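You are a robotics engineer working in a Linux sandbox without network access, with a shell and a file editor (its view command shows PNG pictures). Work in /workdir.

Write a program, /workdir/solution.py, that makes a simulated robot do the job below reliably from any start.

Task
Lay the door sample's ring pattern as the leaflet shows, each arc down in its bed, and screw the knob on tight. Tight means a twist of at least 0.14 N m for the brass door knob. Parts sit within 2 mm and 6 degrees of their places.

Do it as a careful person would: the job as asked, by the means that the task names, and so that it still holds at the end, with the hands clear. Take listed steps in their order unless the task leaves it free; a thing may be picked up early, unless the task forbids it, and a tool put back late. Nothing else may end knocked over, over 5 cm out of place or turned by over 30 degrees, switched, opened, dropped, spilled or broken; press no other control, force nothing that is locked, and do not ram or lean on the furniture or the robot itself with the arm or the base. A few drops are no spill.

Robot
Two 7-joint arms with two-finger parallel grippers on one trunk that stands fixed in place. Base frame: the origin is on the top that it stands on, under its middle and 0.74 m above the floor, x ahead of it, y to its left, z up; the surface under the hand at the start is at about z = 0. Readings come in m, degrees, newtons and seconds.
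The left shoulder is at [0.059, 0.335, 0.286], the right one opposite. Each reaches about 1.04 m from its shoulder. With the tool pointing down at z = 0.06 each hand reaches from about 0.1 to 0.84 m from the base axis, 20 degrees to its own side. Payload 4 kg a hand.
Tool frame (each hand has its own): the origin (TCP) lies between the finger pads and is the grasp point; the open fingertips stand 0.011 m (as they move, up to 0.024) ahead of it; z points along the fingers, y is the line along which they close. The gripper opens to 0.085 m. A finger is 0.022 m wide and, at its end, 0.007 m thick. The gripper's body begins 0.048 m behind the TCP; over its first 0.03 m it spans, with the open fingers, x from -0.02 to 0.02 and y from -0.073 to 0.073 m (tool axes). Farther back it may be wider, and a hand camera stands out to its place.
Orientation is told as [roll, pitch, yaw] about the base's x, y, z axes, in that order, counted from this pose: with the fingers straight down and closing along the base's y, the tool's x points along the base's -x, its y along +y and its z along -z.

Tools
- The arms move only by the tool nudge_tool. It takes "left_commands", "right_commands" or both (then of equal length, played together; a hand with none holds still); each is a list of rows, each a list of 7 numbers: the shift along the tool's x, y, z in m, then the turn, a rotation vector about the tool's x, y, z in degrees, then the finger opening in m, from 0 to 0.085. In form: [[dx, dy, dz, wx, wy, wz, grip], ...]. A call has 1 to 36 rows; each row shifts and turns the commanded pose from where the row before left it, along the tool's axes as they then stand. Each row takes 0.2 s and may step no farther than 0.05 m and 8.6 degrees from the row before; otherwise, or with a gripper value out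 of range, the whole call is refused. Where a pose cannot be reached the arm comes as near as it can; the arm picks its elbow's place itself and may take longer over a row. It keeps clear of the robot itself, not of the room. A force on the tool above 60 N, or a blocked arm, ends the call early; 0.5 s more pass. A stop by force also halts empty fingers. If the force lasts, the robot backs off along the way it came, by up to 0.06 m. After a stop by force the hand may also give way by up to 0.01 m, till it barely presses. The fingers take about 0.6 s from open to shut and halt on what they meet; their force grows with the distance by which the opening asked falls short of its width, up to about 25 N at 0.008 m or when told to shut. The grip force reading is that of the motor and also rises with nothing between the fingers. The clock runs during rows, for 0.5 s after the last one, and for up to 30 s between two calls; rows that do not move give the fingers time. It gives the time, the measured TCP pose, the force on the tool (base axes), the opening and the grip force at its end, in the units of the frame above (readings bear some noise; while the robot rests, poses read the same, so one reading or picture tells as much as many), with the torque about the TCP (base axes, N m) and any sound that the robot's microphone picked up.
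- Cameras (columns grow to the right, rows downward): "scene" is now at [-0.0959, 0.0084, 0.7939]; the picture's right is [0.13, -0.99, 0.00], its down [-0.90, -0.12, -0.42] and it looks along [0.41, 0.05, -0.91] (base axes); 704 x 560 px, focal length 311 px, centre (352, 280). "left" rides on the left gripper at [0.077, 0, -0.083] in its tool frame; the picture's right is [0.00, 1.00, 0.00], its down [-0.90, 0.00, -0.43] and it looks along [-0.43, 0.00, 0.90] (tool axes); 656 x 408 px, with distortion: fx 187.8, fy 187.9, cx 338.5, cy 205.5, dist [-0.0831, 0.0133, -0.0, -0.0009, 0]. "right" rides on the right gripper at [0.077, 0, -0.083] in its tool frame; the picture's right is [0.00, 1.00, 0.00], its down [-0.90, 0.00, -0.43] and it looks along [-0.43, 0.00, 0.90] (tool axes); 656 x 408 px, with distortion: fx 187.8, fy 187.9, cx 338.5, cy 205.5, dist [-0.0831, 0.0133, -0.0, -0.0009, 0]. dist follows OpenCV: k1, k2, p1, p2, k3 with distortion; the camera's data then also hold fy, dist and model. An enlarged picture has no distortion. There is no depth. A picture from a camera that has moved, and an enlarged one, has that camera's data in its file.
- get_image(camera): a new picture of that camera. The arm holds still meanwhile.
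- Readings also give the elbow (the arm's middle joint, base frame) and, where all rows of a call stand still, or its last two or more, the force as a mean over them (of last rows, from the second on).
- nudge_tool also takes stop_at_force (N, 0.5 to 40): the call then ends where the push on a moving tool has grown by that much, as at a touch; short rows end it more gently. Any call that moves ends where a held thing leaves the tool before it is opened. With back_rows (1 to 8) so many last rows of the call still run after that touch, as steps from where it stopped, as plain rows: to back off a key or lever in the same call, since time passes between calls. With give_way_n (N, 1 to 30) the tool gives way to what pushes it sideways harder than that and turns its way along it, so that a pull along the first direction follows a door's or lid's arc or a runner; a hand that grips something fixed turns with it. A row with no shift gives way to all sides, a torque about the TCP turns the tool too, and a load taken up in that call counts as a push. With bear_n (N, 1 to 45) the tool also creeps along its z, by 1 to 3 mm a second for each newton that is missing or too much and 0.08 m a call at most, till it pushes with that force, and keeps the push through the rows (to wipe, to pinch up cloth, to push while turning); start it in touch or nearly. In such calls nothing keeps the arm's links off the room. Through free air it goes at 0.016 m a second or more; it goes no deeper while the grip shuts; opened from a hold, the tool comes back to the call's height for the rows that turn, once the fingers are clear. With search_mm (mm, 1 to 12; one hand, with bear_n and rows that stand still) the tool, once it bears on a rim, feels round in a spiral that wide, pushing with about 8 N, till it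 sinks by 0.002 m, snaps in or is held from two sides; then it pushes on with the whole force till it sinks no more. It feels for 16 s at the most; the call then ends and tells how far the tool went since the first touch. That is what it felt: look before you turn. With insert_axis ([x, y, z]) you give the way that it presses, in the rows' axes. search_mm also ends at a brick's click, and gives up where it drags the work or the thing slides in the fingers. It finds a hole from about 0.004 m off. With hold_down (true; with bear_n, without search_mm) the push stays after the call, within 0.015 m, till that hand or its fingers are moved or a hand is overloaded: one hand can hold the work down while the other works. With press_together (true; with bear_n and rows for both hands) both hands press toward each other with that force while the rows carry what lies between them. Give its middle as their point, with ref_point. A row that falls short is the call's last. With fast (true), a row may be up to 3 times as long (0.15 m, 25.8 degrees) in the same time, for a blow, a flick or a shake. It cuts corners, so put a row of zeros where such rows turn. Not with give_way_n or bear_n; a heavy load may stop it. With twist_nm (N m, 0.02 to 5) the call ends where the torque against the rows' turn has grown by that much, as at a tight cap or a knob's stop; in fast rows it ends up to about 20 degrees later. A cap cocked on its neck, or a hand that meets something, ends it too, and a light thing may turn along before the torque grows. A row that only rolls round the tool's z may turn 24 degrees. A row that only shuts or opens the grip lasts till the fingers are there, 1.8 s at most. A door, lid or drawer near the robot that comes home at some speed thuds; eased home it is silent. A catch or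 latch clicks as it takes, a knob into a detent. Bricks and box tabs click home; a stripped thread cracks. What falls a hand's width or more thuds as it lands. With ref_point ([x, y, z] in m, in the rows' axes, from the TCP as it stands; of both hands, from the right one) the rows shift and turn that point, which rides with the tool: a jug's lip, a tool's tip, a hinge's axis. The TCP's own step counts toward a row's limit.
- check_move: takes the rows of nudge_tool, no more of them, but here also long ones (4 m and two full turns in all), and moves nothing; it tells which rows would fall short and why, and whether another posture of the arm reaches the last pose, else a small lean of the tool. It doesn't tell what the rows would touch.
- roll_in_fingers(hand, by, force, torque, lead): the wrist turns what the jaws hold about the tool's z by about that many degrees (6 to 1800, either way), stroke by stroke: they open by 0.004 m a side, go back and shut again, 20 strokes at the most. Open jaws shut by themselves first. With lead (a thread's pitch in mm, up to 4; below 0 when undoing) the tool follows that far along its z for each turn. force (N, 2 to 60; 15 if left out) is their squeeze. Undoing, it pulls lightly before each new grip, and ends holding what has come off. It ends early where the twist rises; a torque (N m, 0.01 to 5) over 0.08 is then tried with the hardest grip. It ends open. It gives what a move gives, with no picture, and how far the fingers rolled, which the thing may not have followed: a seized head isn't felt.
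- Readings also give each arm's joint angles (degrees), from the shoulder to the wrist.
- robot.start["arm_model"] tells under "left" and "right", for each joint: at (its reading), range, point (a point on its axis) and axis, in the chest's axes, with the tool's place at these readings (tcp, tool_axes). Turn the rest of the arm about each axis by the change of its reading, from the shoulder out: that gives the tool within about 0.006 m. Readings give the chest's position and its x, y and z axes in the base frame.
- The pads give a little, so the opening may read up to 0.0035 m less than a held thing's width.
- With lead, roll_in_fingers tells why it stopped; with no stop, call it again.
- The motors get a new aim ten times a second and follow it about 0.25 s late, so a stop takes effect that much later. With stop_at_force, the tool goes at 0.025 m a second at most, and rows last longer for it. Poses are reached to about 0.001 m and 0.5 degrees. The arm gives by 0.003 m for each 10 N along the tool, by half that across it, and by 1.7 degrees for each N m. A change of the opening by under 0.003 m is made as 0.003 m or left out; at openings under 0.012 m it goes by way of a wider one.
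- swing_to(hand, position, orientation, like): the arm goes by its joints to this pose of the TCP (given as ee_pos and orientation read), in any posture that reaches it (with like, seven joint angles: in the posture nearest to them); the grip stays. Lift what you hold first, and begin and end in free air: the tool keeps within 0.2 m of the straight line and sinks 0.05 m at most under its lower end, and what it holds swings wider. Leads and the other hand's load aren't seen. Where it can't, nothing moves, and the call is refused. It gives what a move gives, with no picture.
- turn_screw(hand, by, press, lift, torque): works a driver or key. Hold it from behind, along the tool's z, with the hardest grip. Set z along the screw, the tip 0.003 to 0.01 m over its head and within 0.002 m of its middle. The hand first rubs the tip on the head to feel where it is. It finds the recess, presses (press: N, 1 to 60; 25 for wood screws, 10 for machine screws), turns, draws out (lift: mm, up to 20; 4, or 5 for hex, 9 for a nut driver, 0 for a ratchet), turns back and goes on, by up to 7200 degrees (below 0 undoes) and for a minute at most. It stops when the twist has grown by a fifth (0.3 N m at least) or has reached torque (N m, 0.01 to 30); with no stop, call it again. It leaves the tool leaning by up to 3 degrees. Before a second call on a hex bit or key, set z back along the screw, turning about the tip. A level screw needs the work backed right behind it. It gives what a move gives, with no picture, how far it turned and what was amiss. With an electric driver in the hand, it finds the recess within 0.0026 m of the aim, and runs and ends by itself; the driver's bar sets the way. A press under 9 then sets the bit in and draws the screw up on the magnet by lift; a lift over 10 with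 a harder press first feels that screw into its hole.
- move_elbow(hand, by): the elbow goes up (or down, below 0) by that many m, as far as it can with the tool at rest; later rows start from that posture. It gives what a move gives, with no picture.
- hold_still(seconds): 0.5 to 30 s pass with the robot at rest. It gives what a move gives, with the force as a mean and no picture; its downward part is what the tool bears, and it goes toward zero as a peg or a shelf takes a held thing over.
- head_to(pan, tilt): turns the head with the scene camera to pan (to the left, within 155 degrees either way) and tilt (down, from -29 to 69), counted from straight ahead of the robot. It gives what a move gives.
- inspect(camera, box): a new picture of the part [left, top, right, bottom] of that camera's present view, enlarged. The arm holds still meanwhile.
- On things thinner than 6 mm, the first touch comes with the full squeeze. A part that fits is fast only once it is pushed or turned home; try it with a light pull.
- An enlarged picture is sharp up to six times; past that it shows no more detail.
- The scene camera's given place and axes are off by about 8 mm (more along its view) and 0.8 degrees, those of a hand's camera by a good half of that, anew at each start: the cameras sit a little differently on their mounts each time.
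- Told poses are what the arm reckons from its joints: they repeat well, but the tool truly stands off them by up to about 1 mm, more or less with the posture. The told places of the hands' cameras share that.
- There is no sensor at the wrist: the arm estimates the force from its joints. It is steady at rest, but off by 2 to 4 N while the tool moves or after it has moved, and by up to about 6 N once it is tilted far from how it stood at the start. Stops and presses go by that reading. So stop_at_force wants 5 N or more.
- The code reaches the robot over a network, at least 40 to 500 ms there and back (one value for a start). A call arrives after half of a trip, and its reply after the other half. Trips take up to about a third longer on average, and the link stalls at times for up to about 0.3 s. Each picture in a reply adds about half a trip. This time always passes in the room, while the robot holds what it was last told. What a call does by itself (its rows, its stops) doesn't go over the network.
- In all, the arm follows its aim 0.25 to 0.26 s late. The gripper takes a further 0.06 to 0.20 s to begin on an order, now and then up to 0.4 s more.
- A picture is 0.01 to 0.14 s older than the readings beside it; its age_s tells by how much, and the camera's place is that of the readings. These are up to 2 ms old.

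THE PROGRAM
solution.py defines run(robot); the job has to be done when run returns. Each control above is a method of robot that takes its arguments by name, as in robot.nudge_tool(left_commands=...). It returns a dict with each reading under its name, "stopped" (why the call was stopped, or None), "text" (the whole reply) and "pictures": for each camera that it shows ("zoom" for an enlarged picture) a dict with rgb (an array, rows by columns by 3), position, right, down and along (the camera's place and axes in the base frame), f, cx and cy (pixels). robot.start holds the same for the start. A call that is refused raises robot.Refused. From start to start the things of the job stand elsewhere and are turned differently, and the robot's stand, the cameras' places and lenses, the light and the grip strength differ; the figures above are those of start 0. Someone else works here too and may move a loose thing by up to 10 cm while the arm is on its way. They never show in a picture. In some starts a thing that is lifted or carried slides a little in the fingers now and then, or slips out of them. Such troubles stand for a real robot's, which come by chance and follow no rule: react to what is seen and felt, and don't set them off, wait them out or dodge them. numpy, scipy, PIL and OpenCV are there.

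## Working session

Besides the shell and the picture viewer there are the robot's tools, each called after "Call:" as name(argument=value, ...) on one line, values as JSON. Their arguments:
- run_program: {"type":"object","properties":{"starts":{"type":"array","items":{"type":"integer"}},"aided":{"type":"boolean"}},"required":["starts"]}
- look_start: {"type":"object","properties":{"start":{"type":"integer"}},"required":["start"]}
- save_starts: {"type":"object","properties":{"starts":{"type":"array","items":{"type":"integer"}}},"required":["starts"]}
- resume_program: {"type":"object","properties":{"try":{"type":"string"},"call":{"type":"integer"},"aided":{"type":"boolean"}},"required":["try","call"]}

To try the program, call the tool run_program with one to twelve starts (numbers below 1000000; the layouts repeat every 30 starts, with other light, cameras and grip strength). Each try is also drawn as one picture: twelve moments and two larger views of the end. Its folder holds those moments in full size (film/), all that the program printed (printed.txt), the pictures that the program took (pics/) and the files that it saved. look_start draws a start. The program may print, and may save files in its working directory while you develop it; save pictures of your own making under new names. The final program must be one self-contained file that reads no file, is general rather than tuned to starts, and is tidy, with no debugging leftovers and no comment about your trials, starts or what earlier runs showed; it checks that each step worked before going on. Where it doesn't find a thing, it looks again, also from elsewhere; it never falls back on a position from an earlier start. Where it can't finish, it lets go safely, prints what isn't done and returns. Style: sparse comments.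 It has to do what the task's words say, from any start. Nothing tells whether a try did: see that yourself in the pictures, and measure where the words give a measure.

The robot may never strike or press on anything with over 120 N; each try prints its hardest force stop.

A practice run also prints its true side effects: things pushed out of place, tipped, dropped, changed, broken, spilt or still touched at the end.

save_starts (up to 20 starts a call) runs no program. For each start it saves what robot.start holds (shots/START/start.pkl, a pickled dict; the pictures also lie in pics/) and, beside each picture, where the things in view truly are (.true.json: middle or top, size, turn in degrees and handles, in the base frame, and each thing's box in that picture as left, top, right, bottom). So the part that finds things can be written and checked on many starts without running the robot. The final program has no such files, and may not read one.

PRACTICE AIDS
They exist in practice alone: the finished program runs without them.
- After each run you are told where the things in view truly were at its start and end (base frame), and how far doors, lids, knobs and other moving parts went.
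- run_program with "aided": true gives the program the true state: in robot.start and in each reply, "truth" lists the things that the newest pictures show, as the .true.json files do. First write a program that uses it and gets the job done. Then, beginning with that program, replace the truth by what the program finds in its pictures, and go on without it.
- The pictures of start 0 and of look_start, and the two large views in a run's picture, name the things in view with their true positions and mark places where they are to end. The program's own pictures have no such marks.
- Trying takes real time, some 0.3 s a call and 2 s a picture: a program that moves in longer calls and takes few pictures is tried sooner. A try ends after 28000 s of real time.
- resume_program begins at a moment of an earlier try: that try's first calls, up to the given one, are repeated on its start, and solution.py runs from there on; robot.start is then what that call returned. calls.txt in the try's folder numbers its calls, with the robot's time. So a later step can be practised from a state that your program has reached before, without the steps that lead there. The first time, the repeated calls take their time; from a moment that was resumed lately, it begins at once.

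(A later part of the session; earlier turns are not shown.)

View /workdir/v/m0.png

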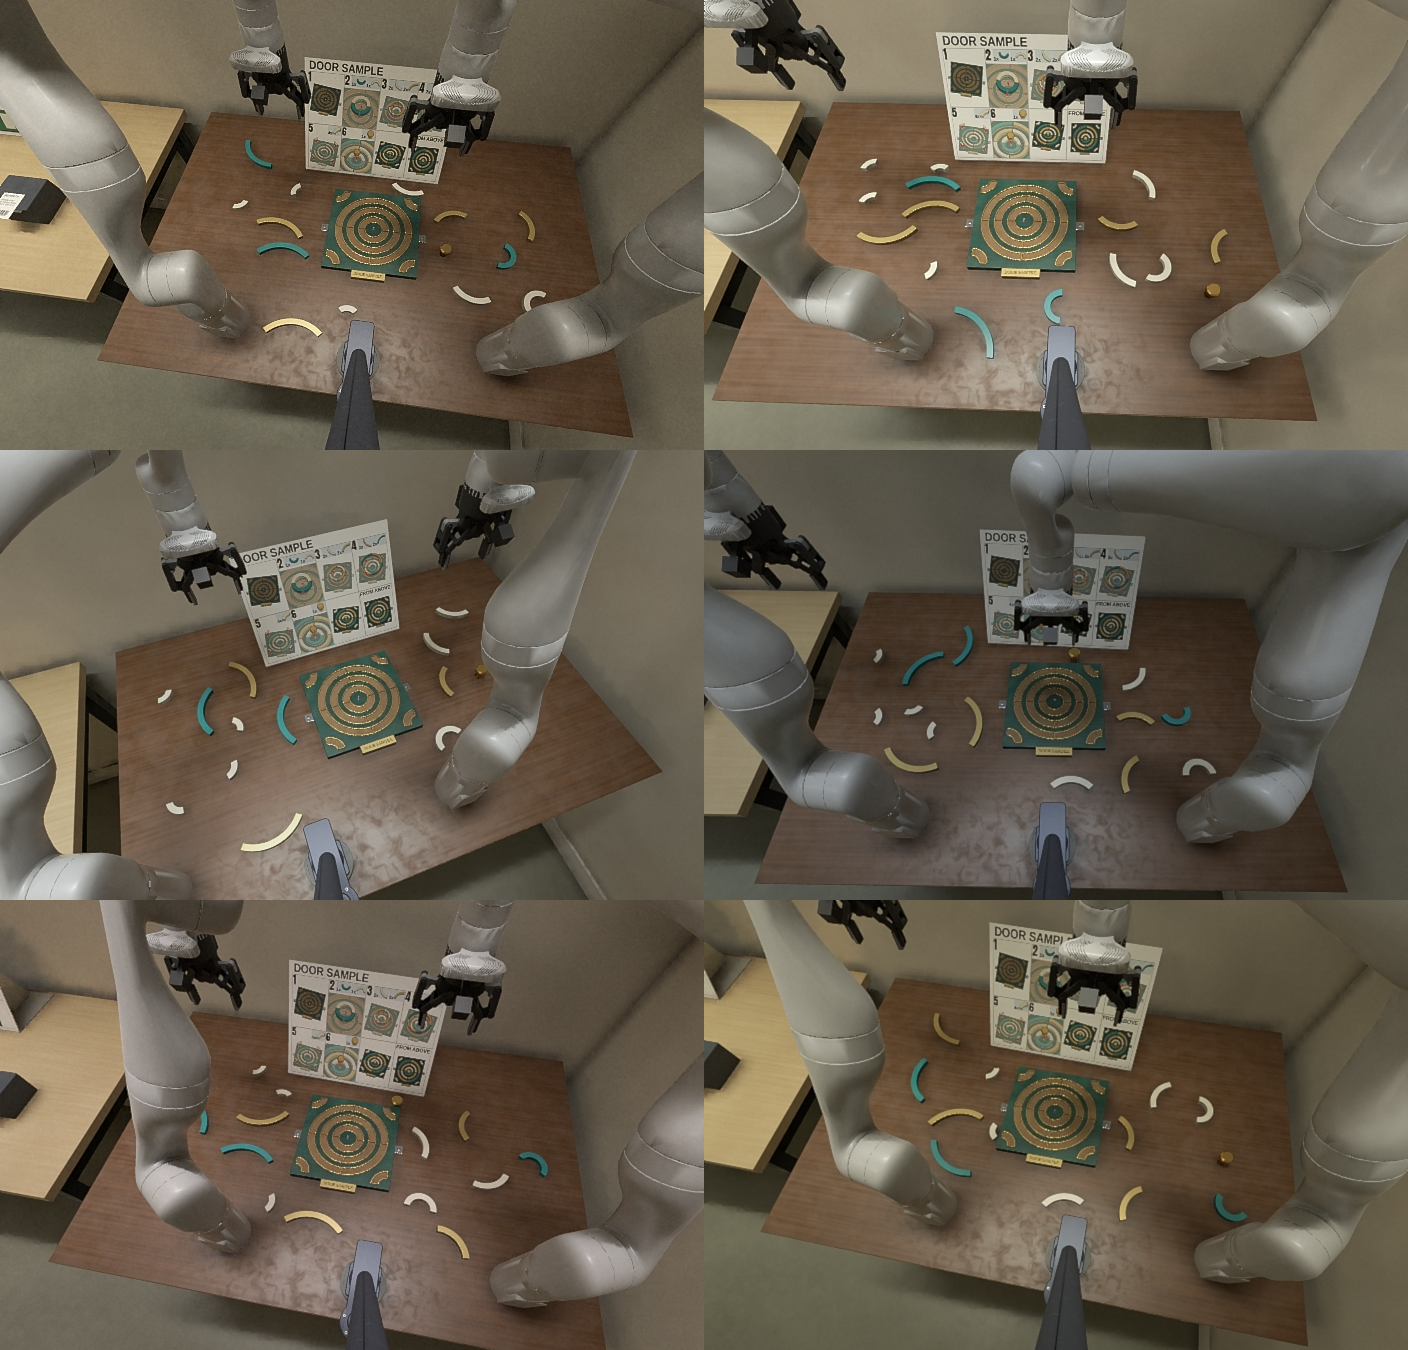

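View /workdir/v/m6.png

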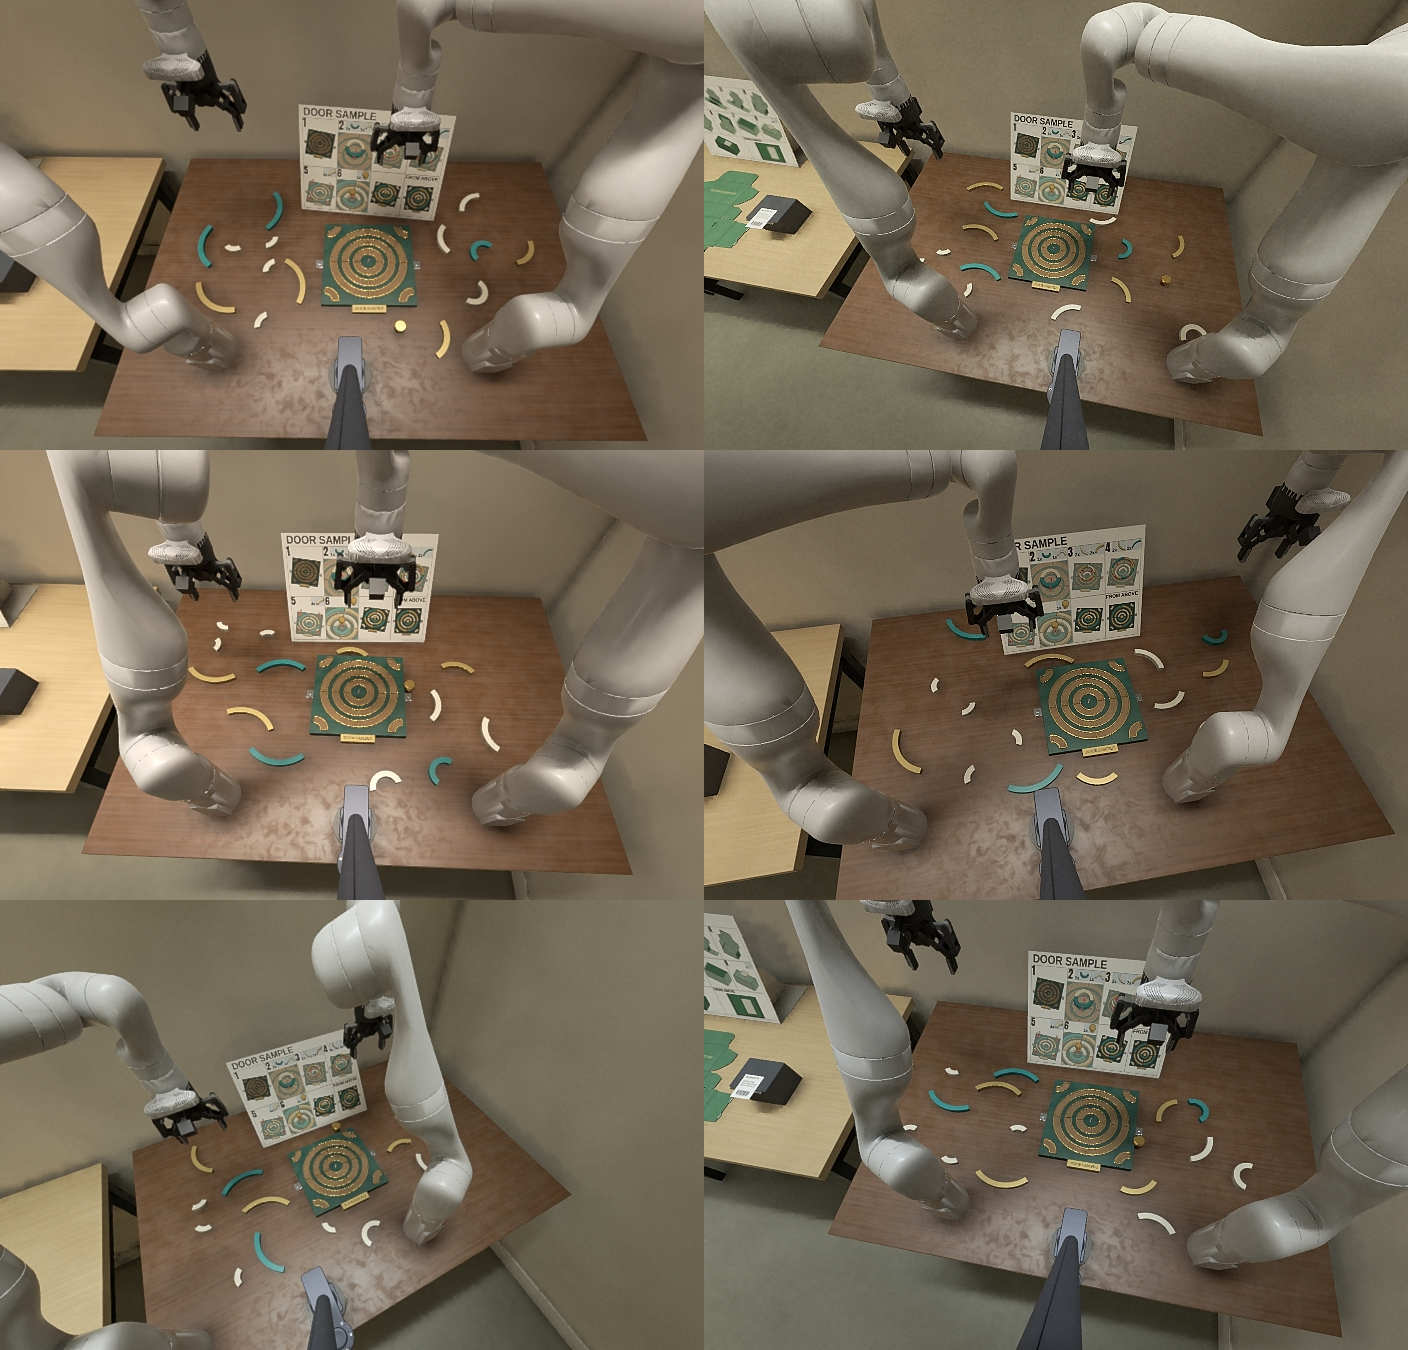

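```bash
cd /workdir; cat > solution.py <<'E'
import numpy as np, pickle
from PIL import Image
def run(robot):
    s=robot.start
    print([k for k in s])
    print(s.get('truth'))
    r=robot.swing_to(hand='right',position=[0.35,-0.4,0.3],orientation=[0,0,0])
    print(r['text'])
    r=robot.swing_to(hand='left',position=[0.35,0.45,0.3],orientation=[0,0,0])
    r=robot.get_image(camera='scene')
    print(r['text'])
    for n,b in dict(a=[300,70,450,205],a1=[300,85,380,150],a2=[370,85,450,150],a3=[300,140,380,205],a4=[370,140,450,205],d=[310,195,435,305]).items():
        r=robot.inspect(camera='scene',box=b)
        print(r['text'])
        p=r['pictures']['zoom']
        print({k:(v if k!='rgb' else v.shape) for k,v in p.items()})
E
```

```text
(no output)
```

Call:
run_program(starts=[0], aided=true)

```text
start 0: the program ran to its end; ended at 15 s after 9 calls; force stops 0; side effects: none; picture: runs/003_start0/film.png
truly, at the start (base frame, m): cream inner arc middle [0.208, -0.43, 0.007], turned -31.0 degrees; teal inner arc middle [0.325, -0.379, 0.007], turned 160.0 degrees; gold middle arc middle [0.439, -0.443, 0.007], turned -167.0 degrees; cream middle arc middle [0.199, -0.273, 0.007], turned 76.0 degrees; gold middle arc middle [0.442, -0.219, 0.007], turned -72.0 degrees; cream middle arc middle [0.516, -0.089, 0.007], turned 77.0 degrees; teal outer arc middle [0.268, 0.242, 0.007], turned -89.0 degrees; gold outer arc middle [0.06, 0.17, 0.007], turned -87.0 degrees; teal outer arc middle [0.593, 0.408, 0.007], turned 47.0 degrees; gold outer arc middle [0.344, 0.267, 0.007], turned -103.0 degrees; cream corner arc middle [0.397, 0.403, 0.007], turned 127.0 degrees; cream corner arc middle [0.122, 0.041, 0.007], turned -89.0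 degrees; cream corner arc middle [0.475, 0.251, 0.007], turned -21.0 degrees; cream corner arc middle [0.158, 0.514, 0.007], turned -31.0 degrees; brass door knob middle [0.319, -0.202, 0.019], turned -48.0 degrees; door sample leaflet middle [0.659, 0.027, 0.133], turned -91.0 degrees
truly, at the end (base frame, m): cream inner arc middle [0.208, -0.43, 0.007], turned -31.0 degrees; teal inner arc middle [0.325, -0.379, 0.007], turned 160.0 degrees; gold middle arc middle [0.439, -0.443, 0.007], turned -167.0 degrees; cream middle arc middle [0.199, -0.273, 0.007], turned 76.0 degrees; gold middle arc middle [0.442, -0.219, 0.007], turned -72.0 degrees; cream middle arc middle [0.516, -0.089, 0.007], turned 77.0 degrees; teal outer arc middle [0.268, 0.242, 0.007], turned -89.0 degrees; gold outer arc middle [0.06, 0.17, 0.007], turned -87.0 degrees; teal outer arc middle [0.593, 0.408, 0.007], turned 47.0 degrees; gold outer arc middle [0.344, 0.267, 0.007], turned -103.0 degrees; cream corner arc middle [0.397, 0.403, 0.007], turned 127.0 degrees; cream corner arc middle [0.122, 0.041, 0.007], turned -89.0 degrees; cream corner arc middle [0.475, 0.251, 0.007], turned -21.0 degrees; brass door knob middle [0.319, -0.202, 0.019], turned -48.0 degrees
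.1]
left_wrist_force: [0.1, 0.3, -0.7]
left_moment: [-0.07, 0.04, 0.06]
left_gripper_width: 0.0853
left_finger_force: 0.0
left_joint angles: [-15.7, 23.1, -39.4, 87.3, 14.9, 75.0, 154.6]
left_elbow: [0.213, 0.38, 0.6748]
right_ee_pos: [0.3503, -0.3999, 0.3]
right_orientation: [0.0, -0.1, 0.3]
right_wrist_force: [0.2, -0.8, 1.9]
right_moment: [0.1, 0.03, -0.04]
right_gripper_width: 0.0853
right_finger_force: 0.2
right_joint angles: [99.0, -42.7, 65.3, 109.6, 38.1, 91.2, 140.2]
right_elbow: [0.1129, -0.6062, 0.5989]
chest position: [-0.0, -0.0001, 0.2858]
chest axes: [[1.0, 0.0, 0.0], [0.0, 1.0, 0.0], [0.0, 0.0, 1.0]]
head pan, tilt: [7.5, 65.4]
taken
4.15 times; it has an f, cx and cy of its own
{'position': array([-0.0959,  0.0085,  0.7939]), 'right': array([ 0.1304, -0.9915,  0.    ]), 'down': array([-0.9011, -0.1185, -0.417 ]), 'along': array([ 0.4135,  0.0544, -0.9089]), 'f': 1291.4, 'cx': 256.6, 'cy': 871.1, 'age_s': 0.045, 'rgb': (560, 704, 3)}
8.62 times; it has an f, cx and cy of its own
{'position': array([-0.0959,  0.0085,  0.7939]), 'right': array([ 0.1304, -0.9915,  0.    ]), 'down': array([-0.9011, -0.1185, -0.417 ]), 'along': array([ 0.4135,  0.0544, -0.9089]), 'f': 2682.2, 'cx': 455.4, 'cy': 1680.0, 'age_s': 0.037, 'rgb': (560, 704, 3)}
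8.62 times; it has an f, cx and cy of its own
{'position': array([-0.0959,  0.0085,  0.7939]), 'right': array([ 0.1304, -0.9915,  0.    ]), 'down': array([-0.9011, -0.1185, -0.417 ]), 'along': array([ 0.4135,  0.0544, -0.9089]), 'f': 2682.2, 'cx': -147.7, 'cy': 1680.0, 'age_s': 0.035, 'rgb': (560, 704, 3)}
8.62 times; it has an f, cx and cy of its own
{'position': array([-0.0959,  0.0085,  0.7939]), 'right': array([ 0.1304, -0.9915,  0.    ]), 'down': array([-0.9011, -0.1185, -0.417 ]), 'along': array([ 0.4135,  0.0544, -0.9089]), 'f': 2682.2, 'cx': 455.4, 'cy': 1206.2, 'age_s': 0.019, 'rgb': (560, 704, 3)}
8.62 times; it has an f, cx and cy of its own
{'position': array([-0.0959,  0.0085,  0.7939]), 'right': array([ 0.1304, -0.9915,  0.    ]), 'down': array([-0.9011, -0.1185, -0.417 ]), 'along': array([ 0.4135,  0.0544, -0.9089]), 'f': 2682.2, 'cx': -147.7, 'cy': 1206.2, 'age_s': 0.041, 'rgb': (560, 704, 3)}
5.09 times; it has an f, cx and cy of its own
{'position': array([-0.0959,  0.0085,  0.7939]), 'right': array([ 0.1304, -0.9915,  0.    ]), 'down': array([-0.9011, -0.1185, -0.417 ]), 'along': array([ 0.4135,  0.0544, -0.9089]), 'f': 1584.9, 'cx': 247.6, 'cy': 432.7, 'age_s': 0.042, 'rgb': (560, 704, 3)}
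```

```bash
cd /workdir; ls -R runs/003_start0; head -c 4000 runs/003_start0/printed.txt; cd runs/003_start0/pics; python3 -c "
import cv2,glob,numpy as np
f=sorted(glob.glob('*zoom*.png'));print(f)
i=[cv2.imread(x) for x in f]
cv2.imwrite('/workdir/v/a.png',np.vstack([np.hstack(i[1:3]),np.hstack(i[3:5])]))
cv2.imwrite('/workdir/v/b.png',np.hstack([i[0],i[5]]))
"
```

```text
runs/003_start0:
calls.txt
film
film.png
pics
printed.txt
solution.py

runs/003_start0/film:
00_0s.png
01_0s.png
02_11s.png
03_11s.png
04_11s.png
05_11s.png
06_11s.png
07_11s.png
08_11s.png
09_11s.png
10_15s.png
11_15s.png

runs/003_start0/pics:
000_left.json
000_left.png
000_right.json
000_right.png
000_scene.json
000_scene.png
004_scene.json
004_scene.png
005_zoom.json
005_zoom.png
006_zoom.json
006_zoom.png
007_zoom.json
007_zoom.png
008_zoom.json
008_zoom.png
009_zoom.json
009_zoom.png
010_zoom.json
010_zoom.png
['stopped', 'text', 't', 'left_ee_pos', 'left_orientation', 'left_wrist_force', 'left_moment', 'left_gripper_width', 'left_finger_force', 'left_joint angles', 'left_elbow', 'right_ee_pos', 'right_orientation', 'right_wrist_force', 'right_moment', 'right_gripper_width', 'right_finger_force', 'right_joint angles', 'right_elbow', 'chest position', 'chest axes', 'head pan, tilt', 'truth', 'pictures', 'arm_model']
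[{'name': 'cream inner arc', 'centre': [0.208, -0.43, 0.007], 'size': [0.082, 0.039, 0.014], 'yaw': -31.0, 'tilt': 0, 'foot_top_z': [0.0, 0.014]}, {'name': 'teal inner arc', 'centre': [0.325, -0.379, 0.007], 'size': [0.082, 0.039, 0.014], 'yaw': 160.0, 'tilt': 0, 'foot_top_z': [0.0, 0.014]}, {'name': 'gold middle arc', 'centre': [0.439, -0.443, 0.007], 'size': [0.102, 0.031, 0.014], 'yaw': -167.0, 'tilt': 0, 'foot_top_z': [0.0, 0.014]}, {'name': 'cream middle arc', 'centre': [0.199, -0.273, 0.007], 'size': [0.102, 0.031, 0.014], 'yaw': 76.0, 'tilt': 0, 'foot_top_z': [0.0, 0.014]}, {'name': 'gold middle arc', 'centre': [0.442, -0.219, 0.007], 'size': [0.102, 0.031, 0.014], 'yaw': -72.0, 'tilt': 0, 'foot_top_z': [0.0, 0.014]}, {'name': 'cream middle arc', 'centre': [0.516, -0.089, 0.007], 'size': [0.102, 0.031, 0.014], 'yaw': 77.0, 'tilt': 0, 'foot_top_z': [0.0, 0.014]}, {'name': 'teal outer arc', 'centre': [0.268, 0.242, 0.007], 'size': [0.149, 0.041, 0.014], 'yaw': -89.0, 'tilt': 0, 'foot_top_z': [0.0, 0.014]}, {'name': 'gold outer arc', 'centre': [0.06, 0.17, 0.007], 'size': [0.149, 0.041, 0.014], 'yaw': -87.0, 'tilt': 0, 'foot_top_z': [0.0, 0.014]}, {'name': 'teal outer arc', 'centre': [0.593, 0.408, 0.007], 'size': [0.149, 0.041, 0.014], 'yaw': 47.0, 'tilt': 0, 'foot_top_z': [0.0, 0.014]}, {'name': 'gold outer arc', 'centre': [0.344, 0.267, 0.007], 'size': [0.149, 0.041, 0.014], 'yaw': -103.0, 'tilt': 0, 'foot_top_z': [0.0, 0.014]}, {'name': 'cream corner arc', 'centre': [0.397, 0.403, 0.007], 'size': [0.05, 0.02, 0.014], 'yaw': 127.0, 'tilt': 0, 'foot_top_z': [0.0, 0.014]}, {'name': 'cream corner arc', 'centre': [0.122, 0.041, 0.007], 'size': [0.05, 0.02, 0.014], 'yaw': -89.0, 'tilt': 0, 'foot_top_z': [0.0, 0.014]}, {'name': 'cream corner arc', 'centre': [0.475, 0.251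, 0.007], 'size': [0.05, 0.02, 0.014], 'yaw': -21.0, 'tilt': 0, 'foot_top_z': [0.0, 0.014]}, {'name': 'cream corner arc', 'centre': [0.158, 0.514, 0.007], 'size': [0.05, 0.02, 0.014], 'yaw': -31.0, 'tilt': 0, 'foot_top_z': [0.0, 0.014]}, {'name': 'brass door knob', 'centre': [0.319, -0.202, 0.019], 'size': [0.032, 0.032, 0.037], 'yaw': -48.0, 'tilt': 0, 'foot_top_z': [0.0, 0.037]}, {'name': 'door sample leaflet', 'centre': [0.659, 0.027, 0.133], 'size': [0.42, 0.193, 0.265], 'yaw': -91.0, 'tilt': 0, 'foot_top_z': [0.0, 0.265]}]
t: 4.7
left_ee_pos: [0.4854, 0.2444, 0.285]
left_orientation: [0.0, 0.0, 0.1]
left_wrist_force: [0.1, 0.3, -0.7]
left_moment: [-0.07, 0.04, 0.06]
left_gripper_width: 0.0853
left_finger_force: 0.0
left_joint angles: [-15.7, 23.1, -39.4, 87.3, 14.9, 75.0, 154.6]
left_elbow: [0.213, 0.38, 0.6748]
right_ee_pos: [0.3503, -0.3999, 0.3]
right_orientation: [0.0, -0.1, 0.3]
right_wrist_force: [0.2, -0.8, 1.9]
right_moment: [0.1, 0.03, -0.04]
right_gripper_width: 0.0853
right_finger_force: 0.2
right_joint angles: [99.0, -42.7, 65.3, 109.6, 38.1, 91.2, 140.2]
right_elbow: [0.1129, -0.6062, 0.5989]
chest position: [-0.0, -0.0001, 0.2858]
chest axes: [[1.0, 0.0, 0.0], [0.0, 1.0, 0.0], [0.0, 0.0, 1.0]]
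head pan, tilt: [7.5, 65.4]
taken
4.15 times; it has an f, cx and cy of its own
{'position': array([-0.0959,  0.0085,  0.7939]), 'right': array([ 0.1304, -0.9915,  0.    ]), 'down': array([-0.9011, -0.1185, -0.417 ]), 'along': array([ 0.4135,  0.0544, -0.9089]), 'f': 1291.4, 'cx': 256.6, 'cy': 871.1, 'age_s': 0.045, 'rgb': (560, 704, 3)}
8.62 times; it has an f, cx and cy of its own
{'position': array([-0.0959,  0.0085,  0.7939]), 'right': array([ 0.1304, -0.9915,  0.    ]), 'down': array([-0.9011, -0.1185, -0.417 ]), 'along': array([ 0.4135,  0.0['005_zoom.png', '006_zoom.png', '007_zoom.png', '008_zoom.png', '009_zoom.png', '010_zoom.png']
```

View /workdir/v/a.png

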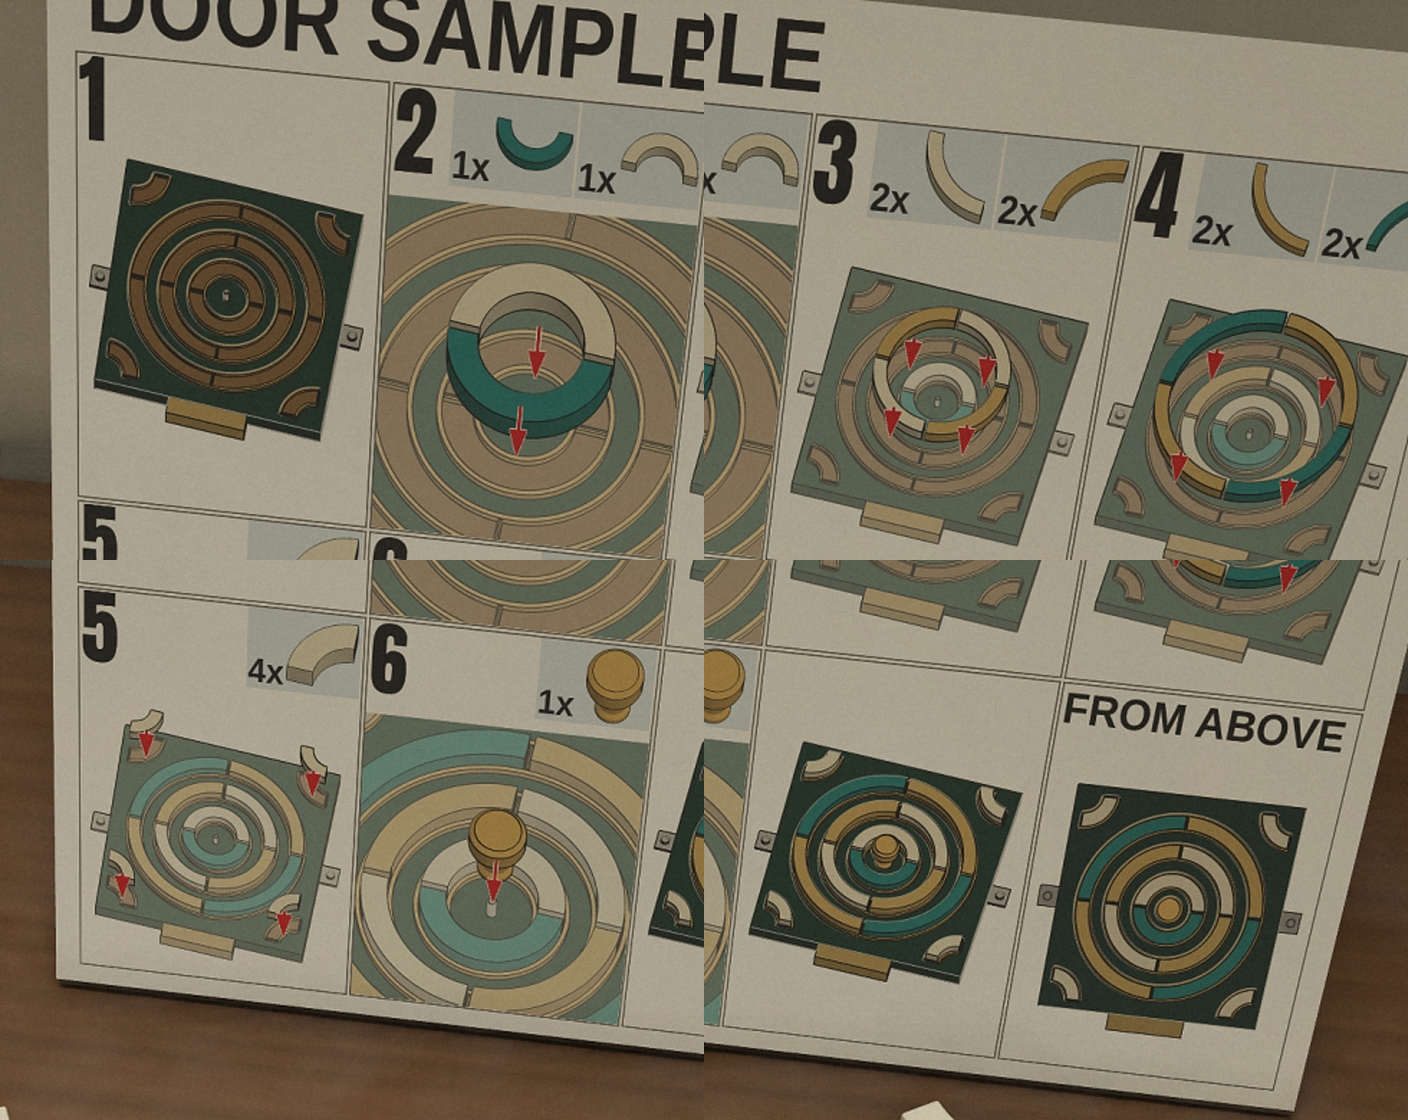

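View /workdir/v/b.png

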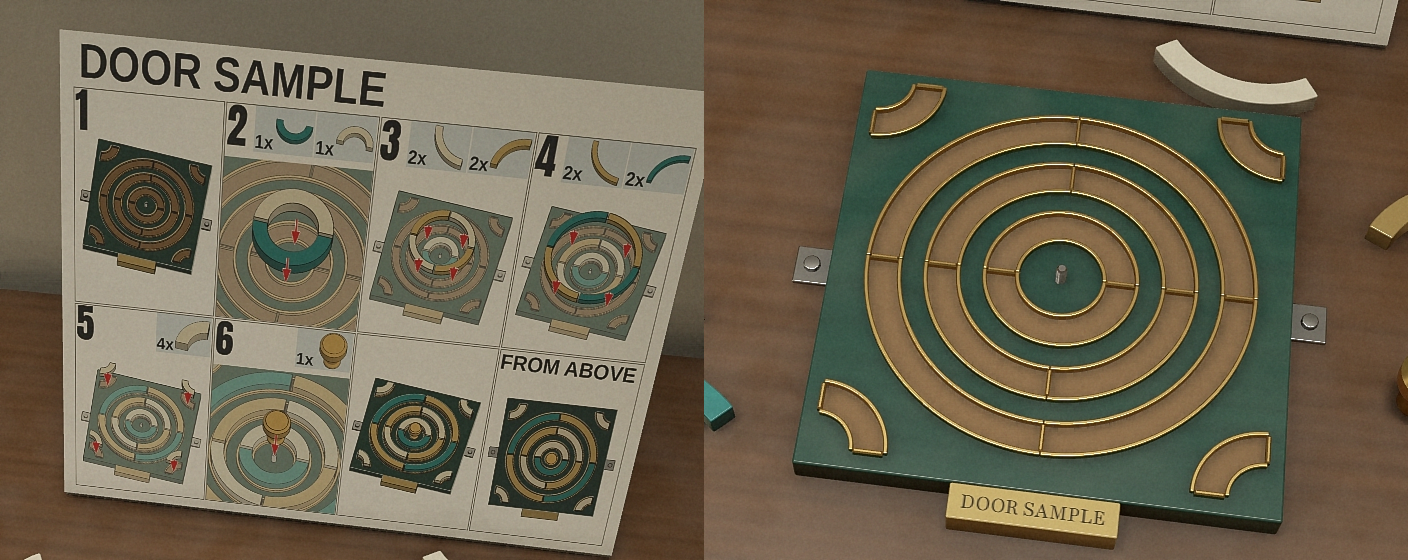

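View /workdir/runs/003_start0/film.png

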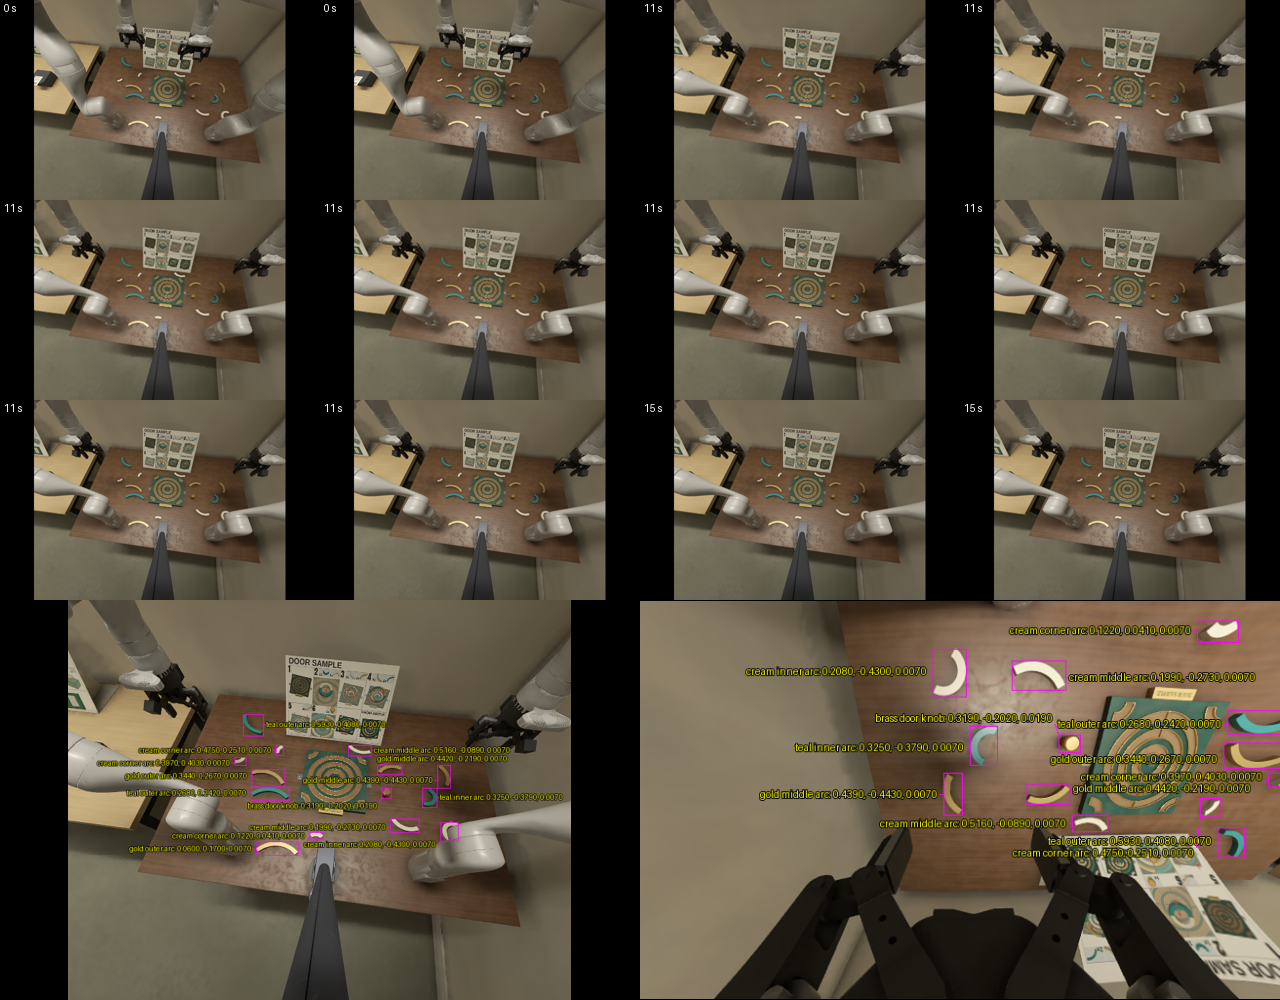

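```bash
cd /workdir; python3 - <<'E'
import json,numpy as np
for s in range(20):
    T={}
    for c in ['scene','left','right']:
        for t in json.load(open(f'shots/{s}/pics/000_{c}.true.json'))['things']:
            T[(t['name'],tuple(t['centre']))]=t
    for k,t in sorted(T.items()):
        if 'leaf' in k[0]: continue
        p=np.array(t['centre'][:2]);dl=np.linalg.norm(p-[.06,.33]);dr=np.linalg.norm(p-[.06,-.33])
        ok=lambda d:.25<d<.70
        if not(ok(dl) or ok(dr)): print(s,t['name'],p,t['yaw'],round(dl,3),round(dr,3))
E
cat > solution.py <<'E'
import numpy as np, pickle, time
from scipy.spatial.transform import Rotation as Ro
R0=np.diag([-1.,1,-1])
def rot(o): return Ro.from_euler('xyz',o,degrees=True).as_matrix()@R0
def run(robot):
    st={'r':robot.start}; log=[]
    def go(h,p,o,g=0.085,**k):
        r=st['r'];P=np.array(r[h+'_ee_pos']);R=rot(r[h+'_orientation']);R1=rot(o)
        w=Ro.from_matrix(R.T@R1).as_rotvec();d=np.array(p)-P
        n=int(max(1,np.ceil(np.linalg.norm(d)/.04),np.ceil(np.degrees(np.linalg.norm(w))/8)))
        rows=[]
        for i in range(n):
            rows.append([*map(float,R.T@d/n),*map(float,np.degrees(w)/n),g]);R=R@Ro.from_rotvec(w/n).as_matrix()
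        c=robot.check_move(**{h+'_commands':rows});print('CHECK',{a:b for a,b in c.items() if a!='pictures'})
        t=time.time()
        st['r']=r=robot.nudge_tool(**{h+'_commands':rows},**k)
        print('real',time.time()-t,list(r.get('pictures',{})),r['stopped'],r['t'],r[h+'_ee_pos'],r[h+'_orientation'],r[h+'_joint angles'],r[h+'_elbow'],r[h+'_wrist_force'],p,o)
        return r
    def look(h,box):
        t=time.time()
        z=robot.inspect(camera=h,box=box);print('inspect',time.time()-t,z['text'],list(z))
        log.append((h,{k:v for k,v in st['r'].items() if k!='pictures'},z['pictures']['zoom']))
    go('left',[0.35,0.45,0.3],[0,0,0])
    print(st['r']['text'])
    C=np.array([.362,-.01,0.015])
    for yaw,hh in [(0,.12),(0,.06),(60,.12),(120,.12),(180,.12),(240,.12),(240,.06),(120,.2)]:
        R=rot([0,0,yaw]);p=C+[0,0,hh]-R[:,0]*0.06
        go('right',p,[0,0,yaw])
        look('right',[170,50,506,260])
    pickle.dump(log,open('log.pkl','wb'))
E
```

```text
0 cream corner arc [0.158 0.514] -31.0 0.208 0.85
0 cream inner arc [ 0.208 -0.43 ] -31.0 0.774 0.179
2 cream inner arc [ 0.186 -0.37 ] -66.0 0.711 0.132
2 gold middle arc [ 0.18  -0.545] -82.0 0.883 0.246
4 teal outer arc [0.276 0.358] -93.0 0.218 0.721
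5 brass door knob [ 0.308 -0.344] 47.0 0.718 0.248
5 gold outer arc [0.304 0.36 ] -72.0 0.246 0.732
6 cream inner arc [ 0.214 -0.353] 141.0 0.7 0.156
6 gold outer arc [0.191 0.374] 56.0 0.138 0.716
7 cream corner arc [0.144 0.473] -131.0 0.166 0.807
8 cream corner arc [0.155 0.429] -120.0 0.137 0.765
8 cream middle arc [ 0.246 -0.352] 10.0 0.707 0.187
9 cream inner arc [ 0.188 -0.452] -82.0 0.792 0.177
9 cream middle arc [ 0.278 -0.372] 109.0 0.735 0.222
10 cream middle arc [ 0.227 -0.471] 6.0 0.818 0.219
11 cream corner arc [0.172 0.37 ] 87.0 0.119 0.709
11 cream inner arc [ 0.272 -0.418] -18.0 0.777 0.23
12 cream corner arc [0.216 0.45 ] 112.0 0.197 0.795
13 cream corner arc [0.088 0.455] 70.0 0.128 0.785
14 brass door knob [ 0.047 -0.433] -106.0 0.763 0.104
14 cream inner arc [ 0.229 -0.477] -42.0 0.825 0.224
15 cream corner arc [0.158 0.401] -120.0 0.121 0.738
15 cream corner arc [0.218 0.503] 24.0 0.234 0.848
15 cream inner arc [ 0.219 -0.366] -16.0 0.714 0.163
15 gold outer arc [0.273 0.377] -172.0 0.218 0.738
16 cream corner arc [0.198 0.392] -103.0 0.151 0.735
16 cream inner arc [ 0.217 -0.387] 27.0 0.734 0.167
18 cream inner arc [ 0.216 -0.396] -4.0 0.743 0.169
19 teal outer arc [0.287 0.346] 101.0 0.228 0.713
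```

Call:
run_program(starts=[0])

```text
start 0: the program ran to its end; ended at 25 s after 26 calls; force stops 0; side effects: none; picture: runs/004_start0/film.png
truly, at the start (base frame, m): cream inner arc middle [0.208, -0.43, 0.007], turned -31.0 degrees; teal inner arc middle [0.325, -0.379, 0.007], turned 160.0 degrees; gold middle arc middle [0.439, -0.443, 0.007], turned -167.0 degrees; cream middle arc middle [0.199, -0.273, 0.007], turned 76.0 degrees; gold middle arc middle [0.442, -0.219, 0.007], turned -72.0 degrees; cream middle arc middle [0.516, -0.089, 0.007], turned 77.0 degrees; teal outer arc middle [0.268, 0.242, 0.007], turned -89.0 degrees; gold outer arc middle [0.06, 0.17, 0.007], turned -87.0 degrees; teal outer arc middle [0.593, 0.408, 0.007], turned 47.0 degrees; gold outer arc middle [0.344, 0.267, 0.007], turned -103.0 degrees; cream corner arc middle [0.397, 0.403, 0.007], turned 127.0 degrees; cream corner arc middle [0.122, 0.041, 0.007], turned -89.0 degrees; cream corner arc middle [0.475, 0.251, 0.007], turned -21.0 degrees; cream corner arc middle [0.158, 0.514, 0.007], turned -31.0 degrees; brass door knob middle [0.319, -0.202, 0.019], turned -48.0 degrees; door sample leaflet middle [0.659, 0.027, 0.133], turned -91.0 degrees
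truly, at the end (base frame, m): cream inner arc middle [0.208, -0.43, 0.007], turned -31.0 degrees; teal inner arc middle [0.325, -0.379, 0.007], turned 160.0 degrees; gold middle arc middle [0.439, -0.443, 0.007], turned -167.0 degrees; cream middle arc middle [0.199, -0.273, 0.007], turned 76.0 degrees; gold middle arc middle [0.442, -0.219, 0.007], turned -72.0 degrees; cream middle arc middle [0.516, -0.089, 0.007], turned 77.0 degrees; teal outer arc middle [0.268, 0.242, 0.007], turned -89.0 degrees; gold outer arc middle [0.06, 0.17, 0.007], turned -87.0 degrees; teal outer arc middle [0.593, 0.408, 0.007], turned 47.0 degrees; gold outer arc middle [0.344, 0.267, 0.007], turned -103.0 degrees; cream corner arc middle [0.397, 0.403, 0.007], turned 127.0 degrees; cream corner arc middle [0.122, 0.041, 0.007], turned -89.0 degrees; cream corner arc middle [0.475, 0.251, 0.007], turned -21.0 degrees; brass door knob middle [0.319, -0.202, 0.019], turned -48.0 degrees; door sample leaflet middle [0.659, 0.027, 0.133], turned -91.0 degrees
ures']
CHECK {'stopped': None, 'text': 'right hand would fall short: row 1, 2, 3, 4, 5, 6, 7, 8, 9, 10, 11, 12, 13, 14, 15, 16 (row 1: joint 6, 7 at its end (1 is at the shoulder); short by 0.006 m and 8.0 degrees; another posture of the arm reaches the last pose)', 'right hand would fall short': 'row 1, 2, 3, 4, 5, 6, 7, 8, 9, 10, 11, 12, 13, 14, 15, 16 (row 1: joint 6, 7 at its end (1 is at the shoulder); short by 0.006 m and 8.0 degrees; another posture of the arm reaches the last pose)'}
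real 0.30724644660949707 [] None 19.5 [0.3356, 0.04, 0.1353] [-0.3, 0.1, 112.6] [19.1, 89.2, -117.2, 97.1, 85.9, 117.0, 175.3] [0.4619, -0.2061, 0.2969] [-0.2, -0.5, 0.5] [ 0.332      -0.06196152  0.135     ] [0, 0, 240]
inspect 0.4529280662536621 1.74 times; it has an f, cx and cy of its own ['stopped', 'text', '1.74 times; it has an f, cx and cy of its own', 'pictures']
CHECK {'stopped': None, 'text': 'right hand would fall short: row 1, 2, 3, 4, 5, 6, 7, 8, 9, 10, 11, 12, 13, 14, 15, 16 (row 1: joint 6, 7 at its end (1 is at the shoulder); short by 0.007 m and 8.0 degrees; another posture of the arm reaches the last pose)', 'right hand would fall short': 'row 1, 2, 3, 4, 5, 6, 7, 8, 9, 10, 11, 12, 13, 14, 15, 16 (row 1: joint 6, 7 at its end (1 is at the shoulder); short by 0.007 m and 8.0 degrees; another posture of the arm reaches the last pose)'}
real 0.2946128845214844 [] None 21.7 [0.3341, 0.0389, 0.1351] [-0.3, 0.1, 113.1] [19.0, 89.3, -117.2, 97.4, 85.7, 116.9, 175.5] [0.4618, -0.2072, 0.2971] [1.0, 0.4, 1.0] [ 0.332      -0.06196152  0.075     ] [0, 0, 240]
inspect 0.43965911865234375 1.74 times; it has an f, cx and cy of its own ['stopped', 'text', '1.74 times; it has an f, cx and cy of its own', 'pictures']
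CHECK {'stopped': None, 'text': 'right hand would fall short: row 1, 2 (row 1: joint 6, 7 at its end (1 is at the shoulder); short by 0.03 m and 3.0 degrees; another posture of the arm reaches the last pose)', 'right hand would fall short': 'row 1, 2 (row 1: joint 6, 7 at its end (1 is at the shoulder); short by 0.03 m and 3.0 degrees; another posture of the arm reaches the last pose)'}
real 0.3501746654510498 [] None 23.7 [0.332, 0.0396, 0.1449] [-0.3, 0.1, 113.6] [19.3, 88.1, -117.5, 96.9, 84.6, 117.2, 175.7] [0.4611, -0.2052, 0.3061] [-1.8, -0.4, 0.7] [0.332      0.04196152 0.215     ] [0, 0, 120]
inspect 0.42795777320861816 1.74 times; it has an f, cx and cy of its own ['stopped', 'text', '1.74 times; it has an f, cx and cy of its own', 'pictures']
```

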